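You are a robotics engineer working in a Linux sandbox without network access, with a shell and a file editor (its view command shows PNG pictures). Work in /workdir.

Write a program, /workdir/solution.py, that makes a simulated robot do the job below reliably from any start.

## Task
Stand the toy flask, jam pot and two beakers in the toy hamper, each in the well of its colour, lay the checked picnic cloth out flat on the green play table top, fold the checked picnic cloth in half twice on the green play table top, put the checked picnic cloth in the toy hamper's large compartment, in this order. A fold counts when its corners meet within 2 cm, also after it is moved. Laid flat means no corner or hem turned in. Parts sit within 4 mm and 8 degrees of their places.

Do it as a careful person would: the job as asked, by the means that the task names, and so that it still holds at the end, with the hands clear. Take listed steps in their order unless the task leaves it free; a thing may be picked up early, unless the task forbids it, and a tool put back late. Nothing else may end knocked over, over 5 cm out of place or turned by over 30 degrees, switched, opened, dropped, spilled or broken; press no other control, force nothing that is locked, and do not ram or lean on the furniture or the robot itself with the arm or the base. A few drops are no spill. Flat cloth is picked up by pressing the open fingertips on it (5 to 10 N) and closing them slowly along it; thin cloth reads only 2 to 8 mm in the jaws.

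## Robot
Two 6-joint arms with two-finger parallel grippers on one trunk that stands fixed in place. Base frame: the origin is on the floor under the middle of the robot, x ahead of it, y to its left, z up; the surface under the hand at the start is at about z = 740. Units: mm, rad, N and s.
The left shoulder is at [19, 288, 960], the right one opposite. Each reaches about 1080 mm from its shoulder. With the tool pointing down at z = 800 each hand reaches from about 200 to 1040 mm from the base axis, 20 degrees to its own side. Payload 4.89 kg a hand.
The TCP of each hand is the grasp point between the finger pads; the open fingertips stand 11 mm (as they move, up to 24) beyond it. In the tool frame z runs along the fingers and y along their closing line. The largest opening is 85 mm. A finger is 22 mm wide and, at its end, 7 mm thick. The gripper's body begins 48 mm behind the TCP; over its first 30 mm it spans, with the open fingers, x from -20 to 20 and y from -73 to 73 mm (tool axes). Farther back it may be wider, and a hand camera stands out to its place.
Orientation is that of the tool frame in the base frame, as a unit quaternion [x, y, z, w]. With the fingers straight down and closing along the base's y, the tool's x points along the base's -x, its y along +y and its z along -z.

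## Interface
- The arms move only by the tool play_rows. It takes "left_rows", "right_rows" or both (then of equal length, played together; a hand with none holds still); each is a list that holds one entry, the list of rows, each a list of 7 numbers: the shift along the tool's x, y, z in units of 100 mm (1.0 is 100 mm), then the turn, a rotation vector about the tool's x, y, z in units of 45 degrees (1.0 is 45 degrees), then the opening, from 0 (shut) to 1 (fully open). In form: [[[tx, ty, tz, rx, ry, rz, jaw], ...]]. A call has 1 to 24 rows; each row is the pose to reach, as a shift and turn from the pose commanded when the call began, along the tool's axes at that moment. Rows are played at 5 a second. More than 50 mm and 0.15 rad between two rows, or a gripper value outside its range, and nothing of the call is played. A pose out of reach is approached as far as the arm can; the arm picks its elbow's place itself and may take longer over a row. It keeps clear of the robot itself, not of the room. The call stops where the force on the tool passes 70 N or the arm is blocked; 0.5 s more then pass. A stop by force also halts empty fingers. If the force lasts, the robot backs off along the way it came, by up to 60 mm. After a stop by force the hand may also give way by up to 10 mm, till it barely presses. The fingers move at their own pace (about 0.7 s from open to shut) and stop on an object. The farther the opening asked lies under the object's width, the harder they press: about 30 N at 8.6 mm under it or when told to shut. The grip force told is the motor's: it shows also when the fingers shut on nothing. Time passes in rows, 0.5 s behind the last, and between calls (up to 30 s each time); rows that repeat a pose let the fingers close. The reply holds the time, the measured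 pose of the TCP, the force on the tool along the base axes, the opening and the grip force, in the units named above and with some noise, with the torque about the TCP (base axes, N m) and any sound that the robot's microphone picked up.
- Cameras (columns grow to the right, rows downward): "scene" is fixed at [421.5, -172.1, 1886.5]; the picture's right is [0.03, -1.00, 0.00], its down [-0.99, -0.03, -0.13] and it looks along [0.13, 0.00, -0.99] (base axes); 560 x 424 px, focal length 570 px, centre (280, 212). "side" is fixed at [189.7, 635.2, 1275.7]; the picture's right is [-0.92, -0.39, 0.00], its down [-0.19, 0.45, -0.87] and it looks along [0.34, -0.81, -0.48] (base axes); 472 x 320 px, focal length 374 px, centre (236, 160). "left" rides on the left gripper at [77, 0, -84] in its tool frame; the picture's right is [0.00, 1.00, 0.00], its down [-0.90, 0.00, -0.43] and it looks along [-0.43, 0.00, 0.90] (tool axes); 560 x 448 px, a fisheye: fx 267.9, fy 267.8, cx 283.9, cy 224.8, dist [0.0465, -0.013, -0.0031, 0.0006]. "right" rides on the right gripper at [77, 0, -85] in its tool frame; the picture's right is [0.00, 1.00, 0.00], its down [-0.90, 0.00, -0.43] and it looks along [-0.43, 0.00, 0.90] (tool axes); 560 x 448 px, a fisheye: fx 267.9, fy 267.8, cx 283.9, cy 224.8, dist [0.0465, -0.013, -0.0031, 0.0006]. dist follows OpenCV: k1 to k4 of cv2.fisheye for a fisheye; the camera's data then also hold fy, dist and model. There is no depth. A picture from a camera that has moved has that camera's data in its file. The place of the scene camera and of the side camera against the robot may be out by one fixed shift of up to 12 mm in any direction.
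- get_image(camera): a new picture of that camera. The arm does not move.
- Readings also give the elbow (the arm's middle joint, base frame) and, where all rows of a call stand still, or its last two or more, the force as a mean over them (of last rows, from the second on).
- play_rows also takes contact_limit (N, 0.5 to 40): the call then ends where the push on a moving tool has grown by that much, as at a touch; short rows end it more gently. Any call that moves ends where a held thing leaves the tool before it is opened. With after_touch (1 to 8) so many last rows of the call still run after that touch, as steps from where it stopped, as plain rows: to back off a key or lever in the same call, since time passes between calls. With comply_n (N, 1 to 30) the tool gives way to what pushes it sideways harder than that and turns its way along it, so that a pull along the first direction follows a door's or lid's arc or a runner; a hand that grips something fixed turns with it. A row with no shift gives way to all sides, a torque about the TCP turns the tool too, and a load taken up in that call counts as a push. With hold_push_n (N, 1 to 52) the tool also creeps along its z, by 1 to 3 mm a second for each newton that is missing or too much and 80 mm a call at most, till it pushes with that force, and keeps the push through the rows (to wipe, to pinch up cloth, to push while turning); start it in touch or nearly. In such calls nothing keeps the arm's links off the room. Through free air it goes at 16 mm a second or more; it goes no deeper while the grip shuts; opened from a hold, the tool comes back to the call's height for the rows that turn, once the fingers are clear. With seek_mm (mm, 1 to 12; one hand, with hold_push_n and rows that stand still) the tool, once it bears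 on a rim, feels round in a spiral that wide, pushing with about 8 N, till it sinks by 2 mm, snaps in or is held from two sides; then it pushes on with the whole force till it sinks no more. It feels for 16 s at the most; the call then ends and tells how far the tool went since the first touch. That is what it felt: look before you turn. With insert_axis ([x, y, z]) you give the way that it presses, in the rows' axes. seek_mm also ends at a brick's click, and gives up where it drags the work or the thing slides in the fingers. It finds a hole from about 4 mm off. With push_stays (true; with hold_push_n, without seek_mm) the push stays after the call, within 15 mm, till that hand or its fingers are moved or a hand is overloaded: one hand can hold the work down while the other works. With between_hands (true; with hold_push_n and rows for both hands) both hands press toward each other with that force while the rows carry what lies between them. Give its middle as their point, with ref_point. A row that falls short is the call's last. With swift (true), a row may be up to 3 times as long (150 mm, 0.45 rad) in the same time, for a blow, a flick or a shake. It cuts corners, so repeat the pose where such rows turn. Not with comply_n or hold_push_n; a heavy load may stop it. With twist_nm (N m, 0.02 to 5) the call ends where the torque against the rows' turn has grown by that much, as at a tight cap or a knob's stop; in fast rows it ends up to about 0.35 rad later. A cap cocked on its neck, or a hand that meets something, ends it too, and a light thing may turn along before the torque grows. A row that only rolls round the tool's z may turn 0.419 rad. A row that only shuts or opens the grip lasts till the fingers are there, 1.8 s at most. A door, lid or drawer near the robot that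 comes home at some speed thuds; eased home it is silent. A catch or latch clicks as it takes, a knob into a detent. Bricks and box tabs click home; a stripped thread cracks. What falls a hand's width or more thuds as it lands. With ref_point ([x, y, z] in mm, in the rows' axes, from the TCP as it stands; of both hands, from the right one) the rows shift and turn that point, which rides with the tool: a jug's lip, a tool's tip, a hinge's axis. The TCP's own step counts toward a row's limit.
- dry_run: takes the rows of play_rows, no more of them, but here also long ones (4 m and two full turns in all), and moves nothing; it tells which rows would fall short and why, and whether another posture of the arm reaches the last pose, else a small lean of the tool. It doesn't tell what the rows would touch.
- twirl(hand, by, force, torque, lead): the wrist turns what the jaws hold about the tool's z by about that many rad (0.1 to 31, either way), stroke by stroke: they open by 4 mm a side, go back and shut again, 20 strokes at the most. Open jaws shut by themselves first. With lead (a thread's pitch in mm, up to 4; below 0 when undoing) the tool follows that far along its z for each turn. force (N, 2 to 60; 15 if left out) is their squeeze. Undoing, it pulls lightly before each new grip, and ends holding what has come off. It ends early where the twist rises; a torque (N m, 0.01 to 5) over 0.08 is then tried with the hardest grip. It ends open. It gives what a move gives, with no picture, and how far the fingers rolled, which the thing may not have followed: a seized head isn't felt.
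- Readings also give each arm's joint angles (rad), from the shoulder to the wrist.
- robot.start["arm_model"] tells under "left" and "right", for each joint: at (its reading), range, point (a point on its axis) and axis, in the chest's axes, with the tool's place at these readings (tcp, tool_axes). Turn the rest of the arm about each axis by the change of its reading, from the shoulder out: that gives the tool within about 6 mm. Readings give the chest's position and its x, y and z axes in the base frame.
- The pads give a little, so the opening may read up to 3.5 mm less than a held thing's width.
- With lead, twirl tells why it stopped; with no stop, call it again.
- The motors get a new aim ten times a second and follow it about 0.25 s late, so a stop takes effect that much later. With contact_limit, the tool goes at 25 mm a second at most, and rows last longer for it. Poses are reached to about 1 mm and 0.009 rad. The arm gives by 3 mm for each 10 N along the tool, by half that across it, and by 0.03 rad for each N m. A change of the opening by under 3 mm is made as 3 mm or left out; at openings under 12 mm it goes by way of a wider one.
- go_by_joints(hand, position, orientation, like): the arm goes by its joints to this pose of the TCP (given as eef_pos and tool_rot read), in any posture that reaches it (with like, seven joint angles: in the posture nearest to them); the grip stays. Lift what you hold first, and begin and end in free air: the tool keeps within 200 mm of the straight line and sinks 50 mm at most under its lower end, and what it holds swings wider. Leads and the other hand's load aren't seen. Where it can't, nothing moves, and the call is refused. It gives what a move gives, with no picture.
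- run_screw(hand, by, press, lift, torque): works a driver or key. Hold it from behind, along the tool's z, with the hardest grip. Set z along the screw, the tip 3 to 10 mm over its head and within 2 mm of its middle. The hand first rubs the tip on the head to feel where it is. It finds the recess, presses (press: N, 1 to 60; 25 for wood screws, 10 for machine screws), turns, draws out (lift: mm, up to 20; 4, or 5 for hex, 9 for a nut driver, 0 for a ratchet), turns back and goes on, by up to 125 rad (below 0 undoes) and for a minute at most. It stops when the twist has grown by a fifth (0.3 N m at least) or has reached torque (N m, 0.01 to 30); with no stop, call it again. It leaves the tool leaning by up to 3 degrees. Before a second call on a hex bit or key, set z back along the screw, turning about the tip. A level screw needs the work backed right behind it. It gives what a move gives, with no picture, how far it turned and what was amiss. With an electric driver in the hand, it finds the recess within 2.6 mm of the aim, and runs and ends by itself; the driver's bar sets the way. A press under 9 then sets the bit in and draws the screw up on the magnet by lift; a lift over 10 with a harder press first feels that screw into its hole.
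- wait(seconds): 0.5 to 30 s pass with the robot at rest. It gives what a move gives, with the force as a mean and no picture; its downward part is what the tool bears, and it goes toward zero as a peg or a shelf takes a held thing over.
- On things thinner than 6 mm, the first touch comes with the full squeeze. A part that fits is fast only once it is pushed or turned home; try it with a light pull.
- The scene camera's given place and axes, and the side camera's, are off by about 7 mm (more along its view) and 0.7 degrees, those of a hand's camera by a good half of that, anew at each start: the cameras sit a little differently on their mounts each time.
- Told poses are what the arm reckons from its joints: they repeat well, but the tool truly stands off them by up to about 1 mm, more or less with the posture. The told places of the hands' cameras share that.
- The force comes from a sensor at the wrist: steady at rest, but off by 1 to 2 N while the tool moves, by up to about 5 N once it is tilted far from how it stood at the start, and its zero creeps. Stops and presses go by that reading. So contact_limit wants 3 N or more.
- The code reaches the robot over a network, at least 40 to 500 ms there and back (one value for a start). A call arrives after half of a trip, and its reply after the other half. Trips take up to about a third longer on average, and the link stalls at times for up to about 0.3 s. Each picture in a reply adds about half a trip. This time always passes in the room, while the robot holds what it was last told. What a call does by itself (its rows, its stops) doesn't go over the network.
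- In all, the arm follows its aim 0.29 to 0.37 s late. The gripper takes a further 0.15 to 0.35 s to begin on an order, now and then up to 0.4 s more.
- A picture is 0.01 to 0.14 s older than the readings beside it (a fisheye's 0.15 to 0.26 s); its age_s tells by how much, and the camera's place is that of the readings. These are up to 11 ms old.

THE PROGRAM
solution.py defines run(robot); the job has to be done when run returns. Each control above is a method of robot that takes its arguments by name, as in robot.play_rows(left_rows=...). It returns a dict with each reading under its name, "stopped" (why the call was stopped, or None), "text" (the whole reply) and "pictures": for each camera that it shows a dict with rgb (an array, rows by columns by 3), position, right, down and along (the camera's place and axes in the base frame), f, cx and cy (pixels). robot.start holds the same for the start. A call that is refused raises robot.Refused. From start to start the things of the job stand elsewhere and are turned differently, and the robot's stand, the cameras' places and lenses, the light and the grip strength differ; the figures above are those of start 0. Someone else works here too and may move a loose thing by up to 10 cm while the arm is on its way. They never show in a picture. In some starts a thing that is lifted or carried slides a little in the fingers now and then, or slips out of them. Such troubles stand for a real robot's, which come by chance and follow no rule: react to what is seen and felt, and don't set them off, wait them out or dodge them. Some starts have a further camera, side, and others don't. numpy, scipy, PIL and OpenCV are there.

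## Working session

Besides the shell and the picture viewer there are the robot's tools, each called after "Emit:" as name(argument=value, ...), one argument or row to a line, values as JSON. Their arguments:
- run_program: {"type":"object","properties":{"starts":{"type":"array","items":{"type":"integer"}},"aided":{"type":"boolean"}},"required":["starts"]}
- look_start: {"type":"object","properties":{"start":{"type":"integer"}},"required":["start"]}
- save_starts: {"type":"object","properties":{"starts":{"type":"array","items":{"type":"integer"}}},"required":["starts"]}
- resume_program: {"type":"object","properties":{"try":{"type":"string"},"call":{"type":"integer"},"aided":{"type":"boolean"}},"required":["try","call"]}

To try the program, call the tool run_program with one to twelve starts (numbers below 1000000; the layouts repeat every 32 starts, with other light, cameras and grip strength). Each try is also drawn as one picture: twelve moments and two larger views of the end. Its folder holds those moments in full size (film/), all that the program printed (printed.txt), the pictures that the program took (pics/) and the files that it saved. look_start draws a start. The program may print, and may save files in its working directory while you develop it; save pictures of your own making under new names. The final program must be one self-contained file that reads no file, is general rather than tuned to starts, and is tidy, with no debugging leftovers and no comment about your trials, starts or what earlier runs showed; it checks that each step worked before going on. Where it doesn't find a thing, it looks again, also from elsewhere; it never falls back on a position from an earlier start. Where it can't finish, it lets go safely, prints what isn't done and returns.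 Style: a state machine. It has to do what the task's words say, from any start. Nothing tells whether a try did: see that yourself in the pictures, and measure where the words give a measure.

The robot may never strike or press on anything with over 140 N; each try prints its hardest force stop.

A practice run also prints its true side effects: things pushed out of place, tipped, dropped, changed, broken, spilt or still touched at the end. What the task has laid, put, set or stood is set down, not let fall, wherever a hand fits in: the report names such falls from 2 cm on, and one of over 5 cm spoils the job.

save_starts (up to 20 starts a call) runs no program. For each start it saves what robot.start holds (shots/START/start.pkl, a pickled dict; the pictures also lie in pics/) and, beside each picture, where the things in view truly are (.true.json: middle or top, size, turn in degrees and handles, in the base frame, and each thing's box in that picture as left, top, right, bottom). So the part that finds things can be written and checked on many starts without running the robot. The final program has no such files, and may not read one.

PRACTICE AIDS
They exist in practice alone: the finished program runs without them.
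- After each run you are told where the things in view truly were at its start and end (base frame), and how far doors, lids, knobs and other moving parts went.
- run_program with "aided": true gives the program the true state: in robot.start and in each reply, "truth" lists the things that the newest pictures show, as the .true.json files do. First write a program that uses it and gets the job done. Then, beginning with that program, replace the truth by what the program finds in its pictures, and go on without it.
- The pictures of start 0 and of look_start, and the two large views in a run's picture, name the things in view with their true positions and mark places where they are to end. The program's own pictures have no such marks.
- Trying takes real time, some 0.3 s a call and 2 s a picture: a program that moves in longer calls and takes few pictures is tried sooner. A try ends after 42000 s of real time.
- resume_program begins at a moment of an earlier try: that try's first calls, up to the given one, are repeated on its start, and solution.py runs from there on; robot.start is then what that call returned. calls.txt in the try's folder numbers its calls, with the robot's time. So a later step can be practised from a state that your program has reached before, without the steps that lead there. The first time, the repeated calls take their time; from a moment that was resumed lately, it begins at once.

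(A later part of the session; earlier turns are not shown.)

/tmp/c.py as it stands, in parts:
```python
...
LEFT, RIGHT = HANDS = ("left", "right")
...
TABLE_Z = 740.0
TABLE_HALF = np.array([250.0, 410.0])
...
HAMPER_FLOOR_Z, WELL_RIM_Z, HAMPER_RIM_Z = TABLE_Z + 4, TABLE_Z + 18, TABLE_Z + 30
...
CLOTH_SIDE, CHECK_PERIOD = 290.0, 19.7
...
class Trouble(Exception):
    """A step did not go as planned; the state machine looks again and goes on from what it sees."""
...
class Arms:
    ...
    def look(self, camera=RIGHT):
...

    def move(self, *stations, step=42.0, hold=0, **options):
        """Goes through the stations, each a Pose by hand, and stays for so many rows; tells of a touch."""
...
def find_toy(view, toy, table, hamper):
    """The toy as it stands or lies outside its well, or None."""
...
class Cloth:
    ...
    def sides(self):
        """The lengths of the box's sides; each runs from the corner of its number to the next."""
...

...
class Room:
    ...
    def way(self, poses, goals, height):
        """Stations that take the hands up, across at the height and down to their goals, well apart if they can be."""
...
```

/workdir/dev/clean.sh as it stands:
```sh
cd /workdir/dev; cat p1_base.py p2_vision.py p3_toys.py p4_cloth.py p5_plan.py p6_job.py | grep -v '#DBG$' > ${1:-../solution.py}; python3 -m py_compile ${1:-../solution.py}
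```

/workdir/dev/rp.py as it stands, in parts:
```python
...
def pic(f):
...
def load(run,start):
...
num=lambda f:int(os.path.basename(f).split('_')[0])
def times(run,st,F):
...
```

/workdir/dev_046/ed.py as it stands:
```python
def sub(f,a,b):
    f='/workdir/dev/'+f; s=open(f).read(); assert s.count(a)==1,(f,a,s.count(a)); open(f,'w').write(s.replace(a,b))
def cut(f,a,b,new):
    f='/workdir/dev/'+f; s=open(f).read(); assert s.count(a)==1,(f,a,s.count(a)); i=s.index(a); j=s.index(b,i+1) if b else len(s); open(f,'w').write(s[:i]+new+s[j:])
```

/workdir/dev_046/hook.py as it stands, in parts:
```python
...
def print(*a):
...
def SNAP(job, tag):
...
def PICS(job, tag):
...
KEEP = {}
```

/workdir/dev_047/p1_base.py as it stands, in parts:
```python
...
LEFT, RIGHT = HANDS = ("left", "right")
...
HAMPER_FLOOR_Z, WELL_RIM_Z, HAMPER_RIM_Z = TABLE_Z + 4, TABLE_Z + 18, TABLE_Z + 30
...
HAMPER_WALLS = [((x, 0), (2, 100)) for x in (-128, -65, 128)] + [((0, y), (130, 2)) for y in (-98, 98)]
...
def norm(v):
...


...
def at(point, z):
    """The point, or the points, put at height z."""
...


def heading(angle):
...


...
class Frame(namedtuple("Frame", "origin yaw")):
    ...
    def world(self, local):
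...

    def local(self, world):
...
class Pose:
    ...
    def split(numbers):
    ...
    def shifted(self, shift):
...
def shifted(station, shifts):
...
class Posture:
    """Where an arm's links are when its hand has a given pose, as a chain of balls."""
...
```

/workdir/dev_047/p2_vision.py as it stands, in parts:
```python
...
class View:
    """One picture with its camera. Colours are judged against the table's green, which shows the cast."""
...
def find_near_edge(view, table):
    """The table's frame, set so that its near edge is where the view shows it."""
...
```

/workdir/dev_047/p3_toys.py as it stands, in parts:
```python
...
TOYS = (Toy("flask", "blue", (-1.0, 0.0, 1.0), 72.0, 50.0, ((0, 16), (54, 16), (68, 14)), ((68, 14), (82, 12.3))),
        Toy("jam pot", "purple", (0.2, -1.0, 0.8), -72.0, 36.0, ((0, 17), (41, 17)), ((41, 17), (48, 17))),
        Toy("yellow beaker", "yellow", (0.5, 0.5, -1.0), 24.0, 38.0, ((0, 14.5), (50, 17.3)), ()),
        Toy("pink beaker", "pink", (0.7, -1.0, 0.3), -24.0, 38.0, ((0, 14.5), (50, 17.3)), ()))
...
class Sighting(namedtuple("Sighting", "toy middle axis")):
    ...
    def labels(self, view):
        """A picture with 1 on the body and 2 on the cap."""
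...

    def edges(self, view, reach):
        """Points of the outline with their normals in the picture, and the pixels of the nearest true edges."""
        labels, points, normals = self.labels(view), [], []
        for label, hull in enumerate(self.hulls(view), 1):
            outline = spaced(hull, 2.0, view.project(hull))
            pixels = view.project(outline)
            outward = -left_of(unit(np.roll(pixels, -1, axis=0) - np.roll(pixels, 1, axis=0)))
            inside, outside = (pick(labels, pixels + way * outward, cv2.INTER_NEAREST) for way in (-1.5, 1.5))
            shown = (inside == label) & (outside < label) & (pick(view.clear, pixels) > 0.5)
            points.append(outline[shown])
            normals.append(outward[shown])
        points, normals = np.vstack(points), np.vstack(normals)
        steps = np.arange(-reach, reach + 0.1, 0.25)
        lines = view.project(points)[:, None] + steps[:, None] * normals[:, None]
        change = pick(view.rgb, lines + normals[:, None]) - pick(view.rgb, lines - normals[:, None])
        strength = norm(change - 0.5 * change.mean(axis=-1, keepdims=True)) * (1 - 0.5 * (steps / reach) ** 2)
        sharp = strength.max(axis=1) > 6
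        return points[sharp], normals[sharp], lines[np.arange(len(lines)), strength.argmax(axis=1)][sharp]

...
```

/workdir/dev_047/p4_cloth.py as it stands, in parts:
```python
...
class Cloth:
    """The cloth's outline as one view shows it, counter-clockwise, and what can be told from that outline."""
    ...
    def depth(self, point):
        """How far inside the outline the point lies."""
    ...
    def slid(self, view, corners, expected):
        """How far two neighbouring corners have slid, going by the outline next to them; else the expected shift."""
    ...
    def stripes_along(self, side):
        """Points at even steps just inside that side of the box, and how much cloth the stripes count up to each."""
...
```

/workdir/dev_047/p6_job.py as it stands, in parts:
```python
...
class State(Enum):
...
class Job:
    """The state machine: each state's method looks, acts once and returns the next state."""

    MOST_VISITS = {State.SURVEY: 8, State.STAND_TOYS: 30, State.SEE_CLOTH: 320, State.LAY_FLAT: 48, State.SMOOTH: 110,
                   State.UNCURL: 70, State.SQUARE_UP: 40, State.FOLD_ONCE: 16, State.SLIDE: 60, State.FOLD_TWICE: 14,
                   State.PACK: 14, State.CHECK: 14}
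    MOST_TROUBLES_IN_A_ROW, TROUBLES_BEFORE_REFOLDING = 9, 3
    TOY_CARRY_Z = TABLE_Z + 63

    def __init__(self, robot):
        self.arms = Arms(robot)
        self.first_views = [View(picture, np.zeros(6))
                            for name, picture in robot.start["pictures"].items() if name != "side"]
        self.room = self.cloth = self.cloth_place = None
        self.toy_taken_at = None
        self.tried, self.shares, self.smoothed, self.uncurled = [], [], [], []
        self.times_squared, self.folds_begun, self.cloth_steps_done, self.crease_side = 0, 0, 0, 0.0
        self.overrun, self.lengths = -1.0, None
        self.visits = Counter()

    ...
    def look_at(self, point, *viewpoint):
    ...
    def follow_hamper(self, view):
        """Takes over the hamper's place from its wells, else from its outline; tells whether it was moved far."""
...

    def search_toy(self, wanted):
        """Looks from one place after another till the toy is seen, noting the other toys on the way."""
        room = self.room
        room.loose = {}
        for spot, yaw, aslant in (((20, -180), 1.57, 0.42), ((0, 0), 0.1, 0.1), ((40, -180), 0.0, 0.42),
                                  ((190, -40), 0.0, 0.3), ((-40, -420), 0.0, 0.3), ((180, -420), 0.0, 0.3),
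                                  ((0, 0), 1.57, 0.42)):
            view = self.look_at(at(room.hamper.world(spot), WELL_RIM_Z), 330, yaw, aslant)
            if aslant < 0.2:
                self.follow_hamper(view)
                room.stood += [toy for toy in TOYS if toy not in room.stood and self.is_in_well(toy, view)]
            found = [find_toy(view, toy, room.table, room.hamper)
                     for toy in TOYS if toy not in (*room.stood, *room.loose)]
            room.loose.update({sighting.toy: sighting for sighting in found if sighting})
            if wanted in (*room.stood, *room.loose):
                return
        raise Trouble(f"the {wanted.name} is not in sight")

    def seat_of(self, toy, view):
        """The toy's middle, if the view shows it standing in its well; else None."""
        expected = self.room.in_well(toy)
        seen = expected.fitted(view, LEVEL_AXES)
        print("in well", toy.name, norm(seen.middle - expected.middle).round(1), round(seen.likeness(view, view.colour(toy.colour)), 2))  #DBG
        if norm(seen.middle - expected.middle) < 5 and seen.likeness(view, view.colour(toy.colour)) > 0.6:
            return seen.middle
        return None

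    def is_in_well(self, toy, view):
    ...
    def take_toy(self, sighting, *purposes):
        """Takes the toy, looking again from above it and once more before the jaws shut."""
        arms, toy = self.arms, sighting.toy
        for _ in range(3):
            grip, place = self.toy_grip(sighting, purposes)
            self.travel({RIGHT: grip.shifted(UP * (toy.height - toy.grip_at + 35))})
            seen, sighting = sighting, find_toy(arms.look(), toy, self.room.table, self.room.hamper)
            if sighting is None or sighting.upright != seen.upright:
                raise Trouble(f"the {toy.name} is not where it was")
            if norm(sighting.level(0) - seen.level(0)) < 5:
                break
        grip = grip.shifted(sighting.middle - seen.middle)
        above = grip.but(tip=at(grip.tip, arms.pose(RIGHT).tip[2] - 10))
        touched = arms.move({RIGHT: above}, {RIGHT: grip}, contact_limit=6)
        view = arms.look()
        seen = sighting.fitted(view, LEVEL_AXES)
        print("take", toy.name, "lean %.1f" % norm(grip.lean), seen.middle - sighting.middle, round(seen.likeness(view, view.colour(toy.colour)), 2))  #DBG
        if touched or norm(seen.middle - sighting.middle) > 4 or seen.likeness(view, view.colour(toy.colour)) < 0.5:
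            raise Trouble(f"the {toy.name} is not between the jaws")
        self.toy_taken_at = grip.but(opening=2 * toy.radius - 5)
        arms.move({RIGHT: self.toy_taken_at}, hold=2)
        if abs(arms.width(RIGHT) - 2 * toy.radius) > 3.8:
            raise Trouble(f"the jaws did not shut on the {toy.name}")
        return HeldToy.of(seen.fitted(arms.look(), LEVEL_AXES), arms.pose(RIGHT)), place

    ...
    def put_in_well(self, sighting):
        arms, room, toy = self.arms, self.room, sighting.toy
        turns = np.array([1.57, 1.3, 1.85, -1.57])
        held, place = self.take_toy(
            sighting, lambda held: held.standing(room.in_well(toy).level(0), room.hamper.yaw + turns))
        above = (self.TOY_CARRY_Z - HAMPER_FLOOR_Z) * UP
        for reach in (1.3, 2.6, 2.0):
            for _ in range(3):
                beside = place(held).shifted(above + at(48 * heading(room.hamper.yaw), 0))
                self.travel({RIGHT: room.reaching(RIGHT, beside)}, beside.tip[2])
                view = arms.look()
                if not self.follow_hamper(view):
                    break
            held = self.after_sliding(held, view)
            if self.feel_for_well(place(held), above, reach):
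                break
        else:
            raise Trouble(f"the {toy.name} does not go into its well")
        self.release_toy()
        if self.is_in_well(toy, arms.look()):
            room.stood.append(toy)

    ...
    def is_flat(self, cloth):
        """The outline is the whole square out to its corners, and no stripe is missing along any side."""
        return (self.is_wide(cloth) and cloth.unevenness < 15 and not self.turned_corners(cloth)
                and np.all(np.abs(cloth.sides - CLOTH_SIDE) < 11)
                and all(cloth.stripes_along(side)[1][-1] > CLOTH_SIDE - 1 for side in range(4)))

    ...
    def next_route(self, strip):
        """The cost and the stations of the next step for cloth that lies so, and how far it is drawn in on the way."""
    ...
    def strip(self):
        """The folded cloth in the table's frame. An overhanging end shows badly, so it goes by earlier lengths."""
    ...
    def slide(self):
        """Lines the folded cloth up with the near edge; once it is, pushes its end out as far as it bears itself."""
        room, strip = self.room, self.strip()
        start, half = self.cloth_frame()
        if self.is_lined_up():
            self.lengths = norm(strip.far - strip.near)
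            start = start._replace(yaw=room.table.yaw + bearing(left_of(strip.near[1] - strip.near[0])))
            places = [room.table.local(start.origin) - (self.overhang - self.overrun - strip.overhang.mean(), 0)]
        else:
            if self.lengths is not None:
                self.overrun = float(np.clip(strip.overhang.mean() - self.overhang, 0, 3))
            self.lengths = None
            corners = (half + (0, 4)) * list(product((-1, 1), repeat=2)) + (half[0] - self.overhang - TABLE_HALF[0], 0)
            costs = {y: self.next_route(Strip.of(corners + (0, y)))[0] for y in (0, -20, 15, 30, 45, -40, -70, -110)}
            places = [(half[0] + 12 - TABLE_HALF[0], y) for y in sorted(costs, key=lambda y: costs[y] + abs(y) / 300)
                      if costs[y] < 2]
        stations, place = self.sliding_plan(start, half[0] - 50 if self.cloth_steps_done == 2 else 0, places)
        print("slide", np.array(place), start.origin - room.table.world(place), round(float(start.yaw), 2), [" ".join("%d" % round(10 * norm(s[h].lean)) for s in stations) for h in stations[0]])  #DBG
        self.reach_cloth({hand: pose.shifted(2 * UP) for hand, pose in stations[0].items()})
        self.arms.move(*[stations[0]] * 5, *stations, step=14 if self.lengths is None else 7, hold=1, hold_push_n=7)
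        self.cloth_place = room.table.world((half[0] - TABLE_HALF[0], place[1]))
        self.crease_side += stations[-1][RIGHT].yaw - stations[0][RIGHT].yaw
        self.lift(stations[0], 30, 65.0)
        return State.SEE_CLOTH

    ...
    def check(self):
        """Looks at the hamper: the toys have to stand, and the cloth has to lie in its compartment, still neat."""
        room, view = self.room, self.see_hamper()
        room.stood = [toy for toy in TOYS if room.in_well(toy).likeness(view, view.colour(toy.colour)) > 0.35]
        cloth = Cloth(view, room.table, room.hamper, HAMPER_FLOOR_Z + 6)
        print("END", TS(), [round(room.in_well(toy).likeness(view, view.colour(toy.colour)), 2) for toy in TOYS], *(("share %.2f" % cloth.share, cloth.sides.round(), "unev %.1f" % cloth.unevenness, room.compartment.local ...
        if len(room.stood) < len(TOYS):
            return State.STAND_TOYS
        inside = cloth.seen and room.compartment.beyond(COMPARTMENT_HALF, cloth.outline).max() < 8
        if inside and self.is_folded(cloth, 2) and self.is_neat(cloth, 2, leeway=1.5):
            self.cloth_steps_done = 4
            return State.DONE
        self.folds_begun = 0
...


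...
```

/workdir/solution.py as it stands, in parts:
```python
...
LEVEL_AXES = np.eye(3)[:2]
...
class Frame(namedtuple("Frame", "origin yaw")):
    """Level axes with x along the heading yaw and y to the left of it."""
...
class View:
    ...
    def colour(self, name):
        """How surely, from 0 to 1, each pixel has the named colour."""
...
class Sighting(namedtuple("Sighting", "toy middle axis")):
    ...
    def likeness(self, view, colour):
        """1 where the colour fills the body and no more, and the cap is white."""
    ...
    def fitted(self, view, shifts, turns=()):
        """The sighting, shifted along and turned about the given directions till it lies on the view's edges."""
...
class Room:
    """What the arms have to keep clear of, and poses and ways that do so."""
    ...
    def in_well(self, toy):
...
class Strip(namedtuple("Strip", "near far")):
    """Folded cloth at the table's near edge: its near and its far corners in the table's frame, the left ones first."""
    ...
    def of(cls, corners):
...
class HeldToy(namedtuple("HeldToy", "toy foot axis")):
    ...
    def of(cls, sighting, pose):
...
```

View /workdir/dev/m.png

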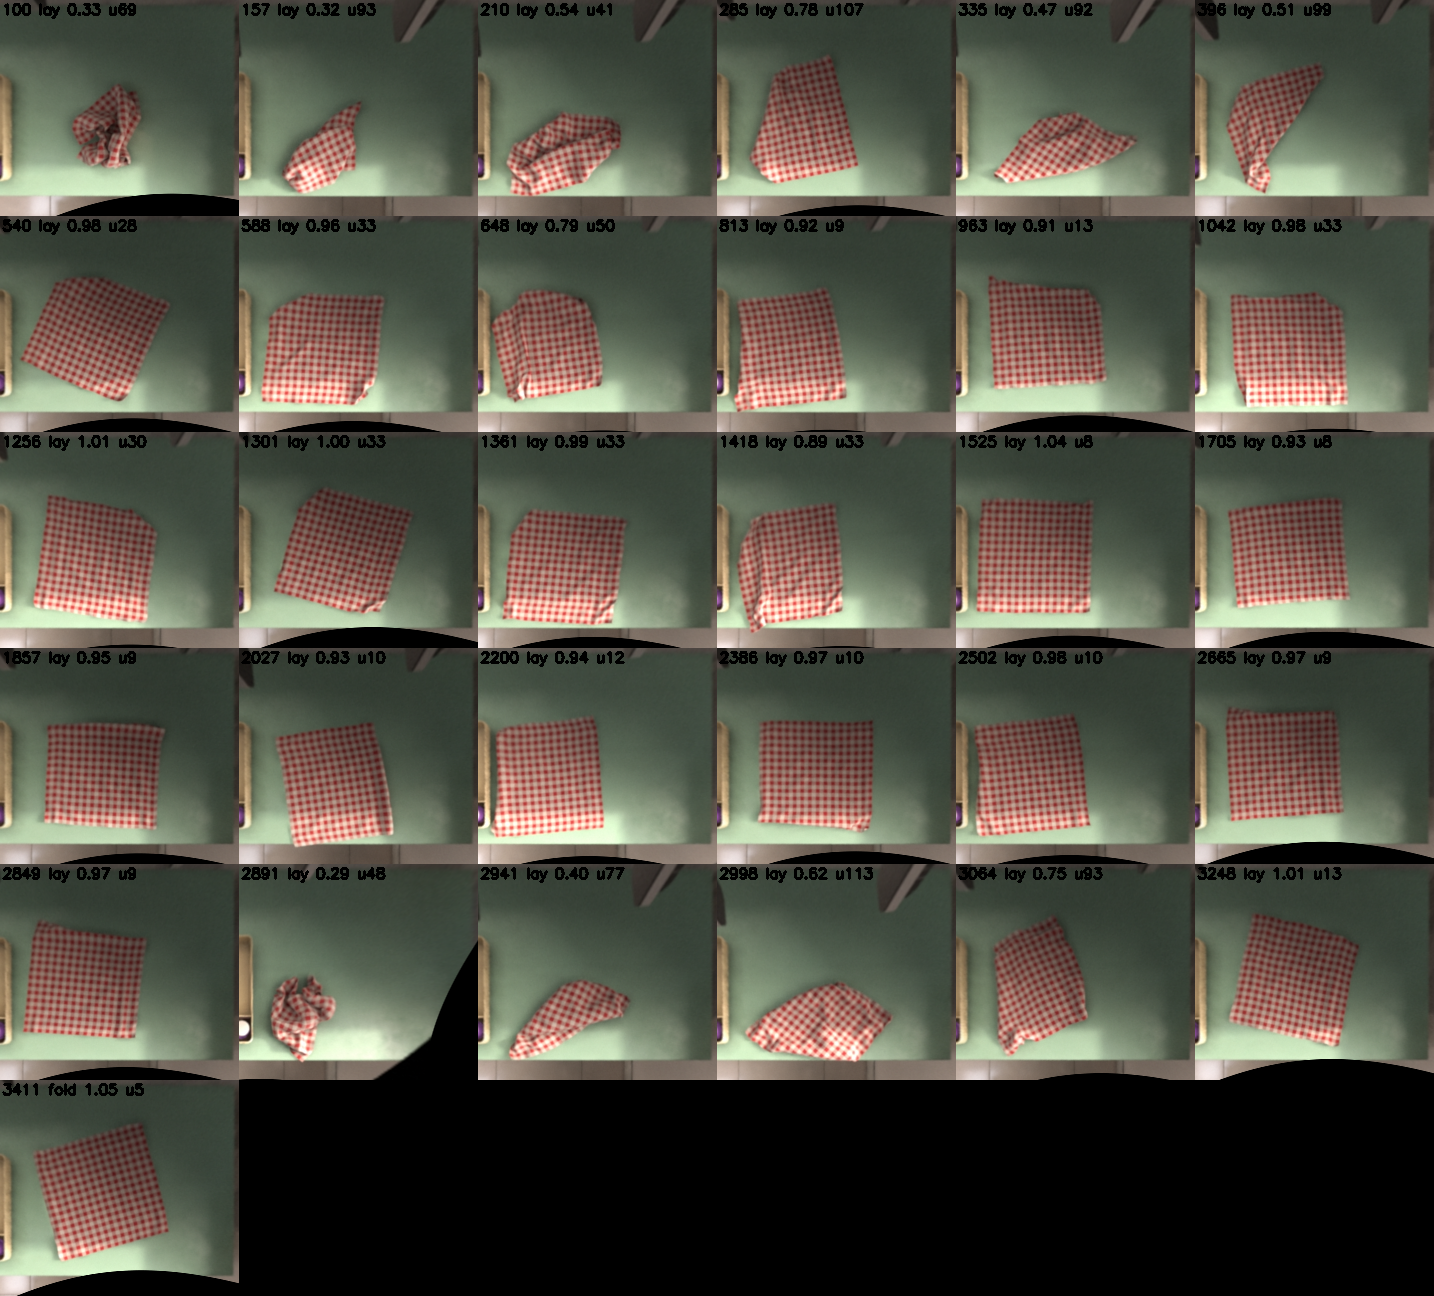

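```bash
cd /workdir/dev; cat > r353.py <<'E'
exec(open('rp.py').read())
def setup(st,tf):
    F,err,room=load('047',st); T=times('047',st,F); room.stood=list(TOYS)
    S=[(float(l.split()[0]),l) for l in open(f'/workdir/runs/047_start{st}/printed.txt') if l.split()[1:2]==['s']]
    i=[i for i,(t,l) in enumerate(S) if 'again' in l][tf]
    before=lambda t:[f for f in F if T[num(f)]<=t+.6]
    j=Job.__new__(Job); j.room=room; j.cloth_steps_done=2; j.lengths=None
    for k in (i-1,i):
        v=View(pic(before(S[k][0])[-1]),err); room.table=find_near_edge(v,room.table); j.cloth=Cloth(v,room.table,room.hamper); s=j.strip()
        if k<i: j.lengths=norm(s.far-s.near)
    cost,route,drawn=j.next_route(s)
    mid=F[len(before(S[i][0]))+1]; ex=-drawn*heading(room.table.yaw)
    sh=dict(zip(HANDS,at(j.cloth.slid(View(pic(mid),err),room.table.world(s.far),ex)-ex,0)))
    return room,s,cost,route,drawn,sh
def hg(room,hand,pose):
    b=Posture(hand,pose).balls; l=room.hamper.local(b)
    g=np.min([np.hypot(norm(np.maximum(np.abs(l-m)-h,0)),np.maximum(b[...,2]-HAMPER_RIM_Z,0)) for m,h in HAMPER_WALLS],axis=0)-Posture.RADII
    k=g.argmin(); return "%.0f b%d %s"%(g[k],k,np.r_[l[k],b[k,2]-740].round())
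if __name__=='__main__':
  for st,tf in ((353,0),(326,0),(326,1),(320,0),(323,0),(329,0),(332,0)):
    room,s,cost,route,drawn,sh=setup(st,tf); print(st,tf,'cost %.2f'%cost,drawn,'near',s.near.round().tolist(),'shift',sh[LEFT][:2],'yaw',route.land[-1][LEFT].yaw.round(1),route.land[-1][LEFT].lean)
    print('   ',[hg(room,LEFT,x[LEFT].shifted(sh[LEFT])) for x in (*route.land[-2:],*route.leave[1:])])
E
python3 r353.py
```

```text
353 0 cost 0.66 0 near [[-268.0, 78.0], [-267.0, -70.0]] shift [-7.5  9. ] yaw -0.3 [ 0.1 -0.8]
    ['7 b4 [ 107. -114.   57.]', '-7 b4 [  98. -109.   43.]', '3 b4 [ 107. -117.   49.]', '-0 b4 [ 87. -92.  52.]', '23 b2 [ 107. -108.   70.]']
326 0 cost 0.70 0 near [[-268.0, 76.0], [-268.0, -71.0]] shift [0. 0.] yaw -0.4 [ 0.2 -0.8]
    ['11 b4 [ 121. -121.   58.]', '-2 b4 [ 105. -115.   45.]', '8 b4 [ 113. -123.   51.]', '0 b4 [100. -98.  53.]', '22 b2 [ 114. -112.   69.]']
326 1 cost 0.68 0 near [[-268.0, 79.0], [-268.0, -73.0]] shift [-10.3  13.4] yaw -0.3 [ 0.1 -0.8]
    ['5 b4 [ 108. -108.   57.]', '-8 b4 [  99. -103.   44.]', '-1 b4 [ 107. -111.   49.]', '-0 b2 [  88. -115.   41.]', '21 b2 [103. -99.  69.]']
320 0 cost 0.67 0 near [[-268.0, 58.0], [-269.0, -92.0]] shift [-4.5  1.6] yaw -0.3 [-0.2 -0.8]
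    ['27 b4 [ 125. -146.   51.]', '20 b4 [ 127. -142.   37.]', '28 b4 [ 125. -149.   45.]', '7 b4 [ 123. -124.   47.]', '30 b4 [ 123. -111.   82.]']
323 0 cost 0.39 0 near [[-266.0, 67.0], [-269.0, -82.0]] shift [-4.5  3. ] yaw -0.2 [-0.4 -0.6]
    ['5 b4 [ 117. -119.   51.]', '7 b4 [ 135. -124.   47.]', '3 b4 [ 117. -122.   45.]', '4 b4 [ 133. -107.   56.]', '26 b2 [ 111. -113.   72.]']
329 0 cost 0.61 0 near [[-268.0, 72.0], [-268.0, -74.0]] shift [ 3. -0.] yaw -0.2 [-0.3 -0.7]
    ['6 b4 [ 120. -120.   51.]', '3 b4 [ 133. -122.   44.]', '5 b4 [ 120. -124.   45.]', '4 b4 [ 137. -108.   55.]', '27 b2 [ 115. -116.   72.]']
332 0 cost 0.41 0 near [[-268.0, 79.0], [-267.0, -68.0]] shift [-6.  3.] yaw -0.1 [-0.2 -0.8]
    ['6 b4 [ 108. -121.   51.]', '0 b4 [ 115. -120.   42.]', '6 b4 [ 109. -125.   45.]', '-1 b4 [ 113. -103.   51.]', '27 b2 [ 104. -117.   72.]']
```

```bash
cd /workdir/dev; grep -n -A22 " 469.7 s" ../runs/047_start353/calls.txt | head -16; ls ../runs/047_start353/film; cat > r335.py <<'E'
exec(open('rp.py').read())
st=335; F,err,room=load('047',st); T=times('047',st,F)
for t in (1525,1705,2502,3248):
    for f in [f for f in F if T[num(f)]<=t+.6][-5:]:
        v=View(pic(f),err)
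        if v.position[2]<1050: continue
        c=Cloth(v,room.table,room.hamper); print(t,T[num(f)],"%.3f u%.1f"%(c.share,c.unevenness),c.sides,[round(c.stripes_along(s)[1][-1]) for s in range(4)],[round(-c.depth(k),1) for k in c.box],c.diagonals)
E
python3 r335.py
```

```text
181:181 469.7 s get_image
182-182 474.7 s play_rows
183-183 476.2 s play_rows
184-184 479.7 s play_rows
185-185 482.0 s play_rows
186-186 483.9 s play_rows
187-187 485.4 s play_rows
188-188 488.9 s play_rows
189-189 490.4 s play_rows
190-190 496.3 s play_rows
191-191 498.9 s play_rows
192-192 499.1 s get_image
193-193 501.5 s play_rows
194-194 501.7 s get_image
195-195 506.8 s play_rows
196-196 507.0 s get_image
00_0s.png
01_31s.png
02_56s.png
03_80s.png
04_107s.png
05_147s.png
06_185s.png
07_236s.png
08_304s.png
09_383s.png
10_480s.png
11_586s.png
1525 1495.9 1.031 u9.3 [288.7 289.4 299.6 297.8] [296, 296, 297, 299] [5.6, -0.2, 6.6, 7.3] [402.3 413.1]
1525 1510.9 1.040 u8.2 [287.  294.4 302.8 296.4] [295, 298, 297, 297] [6.1, -0.5, 8.2, 6.0] [402.4 414. ]
1525 1525.1 1.041 u8.4 [288.3 294.6 301.7 296.8] [296, 297, 297, 298] [6.1, 0.4, 8.4, 4.7] [403.2 414.7]
1705 1676.2 0.938 u13.6 [294.1 262.8 293.8 271.2] [298, 263, 295, 264] [3.2, -1.7, 7.2, 13.6] [385.8 389.7]
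1705 1690.5 0.927 u9.0 [292.6 269.  295.3 257.7] [298, 264, 296, 263] [3.1, -1.1, 9.0, 6.3] [387.3 389. ]
1705 1705.3 0.928 u8.2 [293.5 268.3 294.9 258.3] [297, 264, 297, 264] [2.7, -1.0, 8.2, 4.9] [387.4 390.5]
2502 2457.3 0.979 u16.4 [297.5 292.5 262.3 294.7] [299, 297, 270, 296] [16.4, 2.6, 7.5, 1.9] [393.1 395.2]
2502 2473.0 0.971 u15.6 [297.3 293.5 264.  290.1] [298, 297, 267, 297] [15.6, 2.4, 10.4, 2.7] [392.4 389.6]
2502 2487.4 0.974 u9.2 [297.2 293.  264.1 291.3] [299, 298, 266, 297] [8.1, 3.0, 9.1, 3.3] [399.2 389.7]
2502 2502.4 0.977 u10.4 [297.  295.2 262.8 290.3] [298, 297, 266, 298] [7.6, 2.4, 10.4, 0.5] [400.7 390.6]
3248 3182.4 0.950 u20.5 [275.7 279.4 282.4 294.3] [266, 280, 283, 298] [5.3, 20.5, 8.7, -0.9] [404.3 366.4]
3248 3201.3 0.955 u26.5 [294.7 280.2 267.9 295.4] [267, 264, 281, 298] [8.6, 26.5, 7.0, -2.2] [409.3 362.5]
3248 3218.9 0.979 u23.4 [281.9 275.9 288.2 305.9] [267, 270, 292, 299] [8.4, 23.4, 8.3, 5.4] [405.2 369.9]
3248 3234.1 0.987 u23.6 [281.  276.6 298.8 300.1] [266, 265, 298, 299] [6.4, 23.6, 6.9, 2.3] [411.2 372.1]
3248 3248.0 1.005 u13.4 [286.5 285.9 294.7 294. ] [280, 296, 299, 300] [4.7, 13.4, 4.4, 3.6] [409.  390.8]
```

```bash
cd /workdir/dev; stat -c '%y %n' ../runs/047_start{320,335,344}/film.png ../runs/047_start320/solution.py; cat > w1.py <<'E'
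exec(open('rp.py').read())
for st in range(320,354,3):
    F,err,room=load('047',st)
    def row(f):
        v=View(pic(f),err); o=[]
        for toy in TOYS:
            e=room.in_well(toy); s=e.fitted(v,LEVEL_AXES); o.append("%.1f/%.2f"%(norm(s.middle-e.middle),s.likeness(v,v.colour(toy.colour))))
        return ' '.join(o)
    print(st,'empty',row(F[0]),'| end',row(F[-2]))
E
cat > w2.py <<'E'
exec(open('r353.py').read().split("if __name__")[0])
for hx,hy in ((500,-117),(500,83),(600,-17),(600,83),(650,-167),(650,33),(650,83),(700,-17),(700,83),(750,-17),(750,33),(750,83),(800,83),(850,33)):
    j=Job.__new__(Job); j.room=room=Room(Frame(np.array([hx+75.,hy-268]),0.),Frame(np.array([hx,hy*1.]),0.)); room.stood=list(TOYS); j.cloth_steps_done=2
    half=np.array([148,74.]); corners=(half+(0,4))*list(product((-1,1),repeat=2))+(half[0]-18.5-250,0); o=[]
    for y in (15,0,-20,-40,-70):
        c,r,d=j.next_route(Strip.of(corners+(0,y)))
        o.append("%d:%.2f"%(y,c)+("/d%d g%s"%(d,hg(room,LEFT,r.land[-1][LEFT]).split()[0]) if r else ''))
    print(hx,hy,'  '.join(o),flush=True)
E
python3 w1.py > /tmp/w1.txt 2>&1 & timeout 500 python3 w2.py; wait; cat /tmp/w1.txt
```

```text
1970-01-01 00:00:00.000000000 +0000 ../runs/047_start320/film.png
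1970-01-01 00:00:00.000000000 +0000 ../runs/047_start335/film.png
1970-01-01 00:00:00.000000000 +0000 ../runs/047_start344/film.png
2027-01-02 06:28:55.428662132 +0000 ../runs/047_start320/solution.py
500 -117 15:0.72/d0 g9  0:0.66/d0 g12  -20:0.59/d0 g14  -40:inf  -70:inf
500 83 15:1.27/d0 g10  0:1.13/d0 g9  -20:1.03/d0 g14  -40:1.33/d0 g34  -70:1.47/d0 g63
600 -17 15:0.52/d0 g3  0:0.39/d0 g9  -20:0.33/d0 g14  -40:0.58/d0 g37  -70:0.85/d0 g66
600 83 15:0.82/d0 g8  0:0.69/d0 g12  -20:0.52/d0 g14  -40:0.73/d0 g34  -70:0.94/d0 g63
650 -167 15:1.06/d95 g4  0:0.62/d0 g-1  -20:0.68/d0 g17  -40:0.91/d50 g33  -70:1.40/d95 g47
650 33 15:0.55/d0 g2  0:0.40/d0 g8  -20:0.47/d0 g14  -40:0.54/d0 g34  -70:0.90/d0 g63
650 83 15:0.63/d0 g1  0:0.55/d0 g12  -20:0.57/d0 g14  -40:0.73/d0 g34  -70:1.01/d0 g66
700 -17 15:0.63/d0 g0  0:0.53/d0 g-1  -20:0.46/d0 g14  -40:0.56/d0 g31  -70:0.97/d0 g58
700 83 15:0.88/d0 g2  0:0.64/d0 g2  -20:0.68/d0 g14  -40:0.84/d0 g34  -70:0.98/d0 g63
750 -17 15:0.81/d50 g1  0:0.59/d0 g-1  -20:0.62/d0 g13  -40:0.80/d0 g33  -70:1.20/d0 g39
750 33 15:0.94/d50 g-0  0:0.68/d0 g-1  -20:0.66/d0 g11  -40:0.80/d0 g33  -70:1.15/d0 g53
750 83 15:1.00/d50 g-0  0:0.88/d0 g-1  -20:0.69/d0 g14  -40:0.87/d0 g34  -70:1.07/d0 g54
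800 83 15:1.32/d95 g2  0:0.96/d0 g-1  -20:0.91/d0 g13  -40:1.09/d0 g33  -70:1.26/d0 g45
850 33 15:inf  0:1.03/d50 g-1  -20:1.04/d95 g14  -40:1.28/d95 g32  -70:inf
320 empty 2.2/0.24 0.8/0.49 3.7/0.64 5.6/0.30 | end 1.7/0.92 1.8/0.89 0.1/0.79 0.4/0.87
323 empty 2.9/0.17 0.8/0.48 4.4/0.56 0.1/0.10 | end 0.3/0.89 0.9/0.85 0.8/0.79 1.2/0.86
326 empty 2.7/0.19 2.0/0.54 3.8/0.57 0.5/0.16 | end 6.8/0.47 8.0/0.88 4.7/0.53 7.8/0.82
329 empty 3.2/0.14 1.9/0.55 5.4/0.58 4.9/0.29 | end 0.5/0.91 0.4/0.87 0.5/0.79 10.2/0.54
332 empty 2.8/0.11 0.7/0.45 0.4/0.30 0.8/0.10 | end 0.3/0.88 2.0/0.89 1.7/0.77 1.8/0.89
335 empty 2.0/0.22 1.6/0.47 3.5/0.67 0.8/0.14 | end 2.0/0.60 0.3/0.85 2.3/0.65 1.3/0.67
338 empty 1.2/0.30 1.0/0.48 3.8/0.63 0.5/0.15 | end 0.9/0.88 0.6/0.88 1.1/0.77 1.2/0.91
341 empty 2.6/0.17 0.8/0.45 4.3/0.72 0.9/0.13 | end 0.6/0.90 2.1/0.65 0.5/0.77 1.3/0.70
344 empty 2.4/0.24 1.4/0.49 4.6/0.59 0.5/0.17 | end 0.1/0.83 1.5/0.73 0.4/0.72 1.0/0.85
347 empty 2.2/0.16 1.3/0.50 3.2/0.59 0.4/0.17 | end 0.9/0.91 1.2/0.91 0.5/0.79 0.7/0.90
350 empty 3.7/0.09 2.3/0.47 4.5/0.66 0.4/0.12 | end 0.3/0.92 0.3/0.82 0.8/0.74 1.2/0.82
353 empty 0.9/0.27 0.7/0.44 5.0/0.64 0.3/0.10 | end 6.6/0.32 9.0/0.83 8.4/0.74 7.2/0.77
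```

```bash
cd /workdir/dev; cat > w1.py <<'E'
exec(open('rp.py').read())
R={}
for st in range(320,354,3):
    F,err,room=load('047',st); T=times('047',st,F)
    tl=[float(l.split()[0]) for l in open(f'/workdir/runs/047_start{st}/printed.txt') if 'lay the' in l and l.split()[1]=='s']
    n0=len([f for f in F if T[num(f)]<(tl[0] if tl else 0)])
    full=[F[-2],F[-1]] if st not in(326,353,335) else []
    if tl: full.append(F[n0-2])
    for kind,fs in (('empty',F[:3]),('full',full)):
      for f in fs:
        v=View(pic(f),err)
        for toy in TOYS:
            e=room.in_well(toy); lab=e.labels(v)*(v.clear>0)
            core=cv2.erode((lab==lab.max()).astype(np.uint8),np.ones((5,5)))>0
            if core.sum()<60: continue
            R.setdefault((toy.name,kind),[]).append((np.median(v.red[core]),np.median(v.blue[core]),(v.white if toy.cap else v.colour(toy.colour))[core].mean()))
np.set_printoptions(precision=2)
for k in sorted(R): a=np.array(R[k]); print(k,len(a),'red',np.percentile(a[:,0],(0,10,50,90,100)),'blue',np.percentile(a[:,1],(0,10,50,90,100)),'fill',np.percentile(a[:,2],(0,10,50,90,100)))
E
python3 w1.py
```

```text
('flask', 'empty') 36 red [-0.19 -0.15 -0.08 -0.02  0.03] blue [-0.19 -0.17 -0.16 -0.12 -0.08] fill [0.27 0.31 0.36 0.46 0.53]
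('flask', 'full') 29 red [-0.07 -0.05 -0.01  0.02  0.03] blue [-0.08 -0.05 -0.03  0.01  0.09] fill [0.97 0.99 1.   1.   1.  ]
('jam pot', 'empty') 36 red [0.12 0.13 0.16 0.22 0.24] blue [-0.12 -0.11 -0.04  0.07  0.13] fill [0.54 0.55 0.61 0.68 0.69]
('jam pot', 'full') 28 red [-0.07 -0.06 -0.03  0.02  0.02] blue [-0.05 -0.04 -0.01  0.03  0.09] fill [1. 1. 1. 1. 1.]
('pink beaker', 'empty') 36 red [0.18 0.21 0.27 0.34 0.42] blue [-0.19 -0.18 -0.15 -0.11 -0.07] fill [0.17 0.19 0.24 0.3  0.34]
('pink beaker', 'full') 29 red [0.23 0.26 0.76 0.89 0.96] blue [-0.21 -0.19  0.31  0.35  0.38] fill [0.14 0.18 0.84 0.99 1.  ]
('yellow beaker', 'empty') 36 red [0.11 0.14 0.16 0.18 0.21] blue [-0.53 -0.44 -0.37 -0.32 -0.28] fill [0.37 0.39 0.45 0.53 0.71]
('yellow beaker', 'full') 29 red [-0.02  0.01  0.32  0.37  0.4 ] blue [-1.99 -1.69 -1.57 -0.04  0.02] fill [0.21 0.37 0.99 1.   1.  ]
```

```bash
cd /workdir/dev; cat > ed17.py <<'E'
from ed import *
P1,P2,P3,P4,P5,P6='p1_base.py p2_vision.py p3_toys.py p4_cloth.py p5_plan.py p6_job.py'.split()
sub(P3,'''    def edges(self, view, reach):
''','''    def solidity(self, view):
        """1 where the toy's top has its colour all over; the floor of an empty well hasn't."""
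        top = (self.labels(view) == (2 if self.toy.cap else 1)) & (view.clear > 0)
        core = cv2.erode(top.astype(np.uint8), np.ones((5, 5))) > 0
        return float((view.white if self.toy.cap else view.colour(self.toy.colour))[core].sum() / max(core.sum(), 1))

    def edges(self, view, reach):
''')
E
python3 ed17.py; sh clean.sh /tmp/c.py; sed -i "s#^exec(open('/workdir/solution.py').read().split.*#exec(open(os.environ.get('SOL','/workdir/solution.py')).read().split('\\\\nimport time, builtins')[0])#" rp.py; cat > w1.py <<'E'
exec(open('rp.py').read())
R={}
for st in range(320,354,3):
    F,err,room=load('047',st); T=times('047',st,F); todo=list(TOYS); items=[]
    for f in F[4:45]:
        p=np.array(json.load(open(f[:-4]+'.json'))['position'])
        for toy in list(todo):
            if norm(p[:2]-room.hamper.world(toy.well)+(0,77))<6 and p[2]<960 and (toy.name=='flask')==(p[2]>943): todo.remove(toy); items.append(('released',f,toy))
    items+=[('empty',f,toy) for f in F[:3] for toy in TOYS]
    if st not in(326,353,335): items+=[('end',f,toy) for f in F[-2:] for toy in TOYS]
    for kind,f,toy in items:
        v=View(pic(f),err); e=room.in_well(toy); s=e.fitted(v,LEVEL_AXES)
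        R.setdefault((toy.name,kind),[]).append((norm(s.middle-e.middle),s.likeness(v,v.colour(toy.colour)),s.solidity(v),e.solidity(v)))
np.set_printoptions(precision=2)
for k in sorted(R): a=np.array(R[k]); print(k,len(a),*[f'{n} {np.percentile(a[:,i],(0,15,50,100))}' for i,n in enumerate(('off','like','solid','e.solid'))])
E
SOL=/tmp/c.py python3 w1.py
```

```text
('flask', 'empty') 36 off [0.14 1.07 2.31 6.77] like [0.09 0.16 0.26 0.34] solid [0.22 0.25 0.32 0.47] e.solid [0.27 0.31 0.36 0.53]
('flask', 'end') 18 off [0.11 0.31 0.6  1.74] like [0.53 0.83 0.89 0.92] solid [1. 1. 1. 1.] e.solid [1. 1. 1. 1.]
('flask', 'released') 12 off [0.28 0.37 0.59 1.51] like [0.91 0.91 0.92 0.93] solid [1. 1. 1. 1.] e.solid [1. 1. 1. 1.]
('jam pot', 'empty') 36 off [0.68 0.87 4.34 9.83] like [0.36 0.45 0.54 0.64] solid [0.53 0.58 0.68 0.82] e.solid [0.54 0.56 0.61 0.69]
('jam pot', 'end') 18 off [ 0.34  0.63  1.7  13.34] like [0.06 0.64 0.79 0.91] solid [0.   0.99 1.   1.  ] e.solid [0. 1. 1. 1.]
('jam pot', 'released') 12 off [0.32 0.52 0.82 1.89] like [0.9  0.91 0.92 0.92] solid [1. 1. 1. 1.] e.solid [1. 1. 1. 1.]
('pink beaker', 'empty') 36 off [0.13 0.44 1.48 5.6 ] like [0.03 0.06 0.15 0.35] solid [0.16 0.18 0.25 0.34] e.solid [0.17 0.2  0.24 0.34]
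('pink beaker', 'end') 18 off [ 0.28  0.59  1.18 10.16] like [-0.13  0.6   0.8   0.92] solid [0.11 0.75 0.87 1.  ] e.solid [0.14 0.76 0.9  0.99]
('pink beaker', 'released') 11 off [0.14 0.42 0.56 1.32] like [0.75 0.87 0.91 0.92] solid [0.82 0.95 0.99 1.  ] e.solid [0.81 0.94 0.99 1.  ]
('yellow beaker', 'empty') 36 off [0.16 0.28 3.61 5.43] like [0.08 0.11 0.3  0.72] solid [0.3  0.35 0.45 0.76] e.solid [0.37 0.39 0.45 0.71]
('yellow beaker', 'end') 18 off [0.11 0.48 0.84 3.63] like [0.43 0.74 0.77 0.84] solid [0.8  0.99 1.   1.  ] e.solid [0.81 0.99 1.   1.  ]
('yellow beaker', 'released') 12 off [0.15 0.26 0.34 1.26] like [0.58 0.78 0.83 0.84] solid [0.75 0.95 1.   1.  ] e.solid [0.76 0.95 1.   1.  ]
```

```bash
cd /workdir/dev; cat > ed18.py <<'E'
from ed import *
P6='p6_job.py'
sub(P6,'''        self.toy_taken_at = None
        self.tried,''','''        self.toy_taken_at, self.toys_taken = None, set()
        self.tried,''')
cut(P6,'    def search_toy(self, wanted):','    def seat_of(','''    def search_toy(self, wanted):
        """Looks from one place after another till the toy is seen, noting the other toys on the way.

        A toy that has been taken before may stand in its well, which only a view from above tells.
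        """
        room, may_be_in_well = self.room, wanted in self.toys_taken
        room.loose = {}
        for spot, yaw, aslant in self.LOOKOUTS:
            view = self.look_at(at(room.hamper.world(spot), WELL_RIM_Z), 330, yaw, aslant)
            if aslant < 0.2:
                self.follow_hamper(view)
                room.stood += [toy for toy in self.toys_taken if toy not in room.stood and self.is_in_well(toy, view)]
                may_be_in_well = False
            seen = {toy: room.loose.get(toy) or find_toy(view, toy, room.table, room.hamper)
                    for toy in TOYS if toy not in room.stood}
            room.loose = {toy: sighting for toy, sighting in seen.items() if sighting}
            if wanted in room.stood or wanted in room.loose and not may_be_in_well:
                return
        raise Trouble(f"the {wanted.name} is not in sight")

''')
sub(P6,'''    TOY_CARRY_Z = TABLE_Z + 63
''','''    TOY_CARRY_Z = TABLE_Z + 63
    # Where to look for toys: a spot in the hamper's frame, the hand's yaw and how far aslant the camera looks
    LOOKOUTS = (((20, -180), 1.57, 0.42), ((0, 0), 0.1, 0.1), ((40, -180), 0.0, 0.42), ((190, -40), 0.0, 0.3),
                ((-40, -420), 0.0, 0.3), ((180, -420), 0.0, 0.3), ((0, 0), 1.57, 0.42))
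''')
sub(P6,'''        if norm(seen.middle - expected.middle) < 5 and seen.likeness(view, view.colour(toy.colour)) > 0.6:
            return seen.middle
        return None
''','''        is_there = seen.likeness(view, view.colour(toy.colour)) > 0.55 and expected.solidity(view) > 0.72
        return seen.middle if is_there and norm(seen.middle - expected.middle) < 5 else None
''')
sub(P6,'''        arms.move({RIGHT: self.toy_taken_at}, hold=2)
''','''        self.toys_taken.add(toy)
        arms.move({RIGHT: self.toy_taken_at}, hold=2)
''')
sub(P6,'''        if self.is_in_well(toy, arms.look()):
''','''        if self.is_in_well(toy, arms.look()) or self.is_in_well(toy, self.look_at(room.in_well(toy).middle, 260)):
''')
sub(P6,'''        room.stood = [toy for toy in TOYS if room.in_well(toy).likeness(view, view.colour(toy.colour)) > 0.35]
''','''        room.stood = [toy for toy in TOYS if room.in_well(toy).solidity(view) > 0.72
                      or room.in_well(toy).likeness(view, view.colour(toy.colour)) > 0.55]
''')
sub(P6,'''                and np.all(np.abs(cloth.sides - CLOTH_SIDE) < 11)
''','''                and CLOTH_SIDE - 11 < cloth.sides.min() and cloth.sides.max() < CLOTH_SIDE + 16
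''')
sub(P6,'''            places = [(half[0] + 12 - TABLE_HALF[0], y) for y in sorted(costs, key=lambda y: costs[y] + abs(y) / 300)
                      if costs[y] < 2]
''','''            # The hand that turns the cloth over wants some room beside the hamper.
            crowding = {y: 0.3 * (y >= 0 and self.cloth_steps_done == 2) + abs(y) / 300 for y in costs}
            places = [(half[0] + 12 - TABLE_HALF[0], y) for y in sorted(costs, key=lambda y: costs[y] + crowding[y])
                      if costs[y] < 2]
''')
cut(P6,'    MOST_VISITS = {','    MOST_TROUBLES','''    MOST_VISITS = {State.SURVEY: 8, State.STAND_TOYS: 30, State.SEE_CLOTH: 420, State.LAY_FLAT: 64, State.SMOOTH: 150,
                   State.UNCURL: 90, State.SQUARE_UP: 50, State.FOLD_ONCE: 16, State.SLIDE: 70, State.FOLD_TWICE: 14,
                   State.PACK: 14, State.CHECK: 14}
''')
E
python3 ed18.py && sh clean.sh /tmp/c.py && awk 'length>120{print FNR": "$0}' /tmp/c.py; cat > w3.py <<'E'
exec(open('rp.py').read())
class A: pass
for st in range(320,354,3):
    if st in(335,341): continue
    F,err,room=load('047',st); T=times('047',st,F); j=Job.__new__(Job); j.room=room; room.stood=list(TOYS)
    S=[(float(l.split()[0]),l) for l in open(f'/workdir/runs/047_start{st}/printed.txt') if l.split()[1:2]==['s']]
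    o=[]
    for t,l in S:
        if 'put the' in l or 'make sure' in l:
            fs=[f for f in F if T[num(f)]>t+.6]
            for f in fs[:3]:
                v=View(pic(f),err)
                if not j.follow_hamper(v): break
            if 'make sure' in l: o.append(' '.join("%.2f/%.2f"%(room.in_well(k).solidity(v),room.in_well(k).likeness(v,v.colour(k.colour))) for k in TOYS))
    print(st,room.hamper.origin,np.degrees(room.hamper.yaw).round(1),o)
F,err,room=load('047',341); j.room=room
for n in (27,43,58,63,80,83): v=View(pic([f for f in F if num(f)==n][0]),err); print(n,[j.is_in_well(k,v) for k in TOYS])
E
SOL=/tmp/c.py python3 w3.py > /tmp/w3.txt 2>&1 & cp ../solution.py /tmp/sol047.py; sed "s#/workdir/solution.py#/tmp/h.py#" sim.py > /tmp/simh.py; cat p?_*.py hook.py > /tmp/h.py; python3 /tmp/simh.py 1 24 14 2>&1 | cut -c1-170; wait; cat /tmp/w3.txt; grep -h "slide \[\|While" $(ls -dt /tmp/s[0-9]* | head -1)/log.txt | cut -c1-90
```

```text
1 [750  33] kite as flat half quarter packed 508s cpu46 [-4. 19.] costs 0.8@119 2.4@90 6.2@-90 0.4@0 ['-4. 88.] [ 831.  -212.8  738.    -0.2   -0.1   -0.9    0. ] [ 844.9
24 [ 500 -117] kite as flat half quarter packed 546s cpu48 [-5.  9.] costs 0.9@150 2.2@0 4.8@-90 0.7@0 ['-5. 38.] [ 317.9 -349.5  740.8   -2.9    0.1   -0.6   62. ] [ 327
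14 [ 650 -167] kite as flat half quarter packed 520s cpu62 [-5. 15.] costs 1.2@119 4.1@0 9.0@-180 2.7@0 ['-3. 90.] [ 461.4 -346.9  746.4   -3.1    0.    -0.8   62. ] [ 47
320 [600.   82.4] -0.2 ['1.00/0.90 1.00/0.85 1.00/0.79 0.99/0.89']
323 [650.9  31.5] 0.0 ['1.00/0.88 1.00/0.84 1.00/0.78 0.98/0.89']
326 [737.   45.4] 4.0 ['1.00/0.92 1.00/0.87 1.00/0.77 0.99/0.89', '1.00/0.92 1.00/0.88 1.00/0.78 0.99/0.90']
329 [698.7  83.1] 0.1 ['1.00/0.90 1.00/0.86 1.00/0.79 0.96/0.89']
332 [697.5 -17.4] -0.3 ['1.00/0.87 1.00/0.88 1.00/0.77 1.00/0.92']
338 [599.6  83.6] 0.1 ['1.00/0.88 1.00/0.87 1.00/0.78 0.99/0.93']
344 [ 499.5 -118.1] 0.1 ['1.00/0.84 1.00/0.75 0.99/0.75 0.97/0.87', '1.00/0.88 1.00/0.73 0.99/0.73 0.99/0.86', '1.00/0.83 1.00/0.74 0.98/0.71 0.97/0.85']
347 [600.7  82.8] -0.0 ['1.00/0.91 1.00/0.89 1.00/0.79 0.99/0.90']
350 [599.9 -17. ] -0.1 ['1.00/0.91 1.00/0.82 1.00/0.75 0.91/0.83']
353 [739.7  42.1] 2.0 ['1.00/0.86 1.00/0.85 0.99/0.71 0.94/0.86']
27 [True, False, False, False]
43 [True, True, False, False]
58 [True, True, True, False]
63 [True, True, True, False]
80 [True, True, True, True]
83 [True, True, True, True]
[135 p140 319s] slide [-90.5  30. ] [-53.2 -47.6] 1.56 ['0 0 0 0 0 0', '2 1 1 1 2 4']
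[143 p142 349s] slide [-122.    29.9] [32. -0.] 0.0 ['4 3', '0 0']
[178 p149 437s] slide [-163.9   30. ] [66.7 -0.2] 0.03 ['0 0']
[184 p151 451s] slide [-204.    30.1] [40.3 -0. ] 0.0 ['0 0']
```

```bash
cd /workdir/dev; python3 - <<'E'
from ed import *
sub('p6_job.py','''solidity(view) > 0.72
                      or room.in_well(toy).likeness(view, view.colour(toy.colour)) > 0.55]
''','''solidity(view) > 0.72]
''')
E
cat p?_*.py hook.py > /tmp/h.py; python3 /tmp/simh.py 4 2>&1 | cut -c1-120 & python3 /tmp/simh.py 2 2>&1 | cut -c1-120; wait; sh clean.sh; mkdir -p ../dev_048; cp p?_*.py ../solution.py ../dev_048/; grep -c "DBG\|KEEP\|SNAP\|PICS" ../solution.py; python3 unused.py ../solution.py | head -2
```

```text
2 [500  83] kite as flat half quarter packed 498s cpu57 [-0. -1.] costs 0.5@135 1.6@0 3.8@-90 0.3@0 []
4 [800  83] kite as flat half quarter packed 502s cpu59 [-1.  9.] costs 0.7@105 2.8@0 4.5@-90 0.4@0 []
0
once: ['check', 'fold_once', 'fold_twice', 'lay_flat', 'pack', 'see_cloth', 'square_up', 'stand_toys', 'survey', 'uncurl']
attrs set()
```

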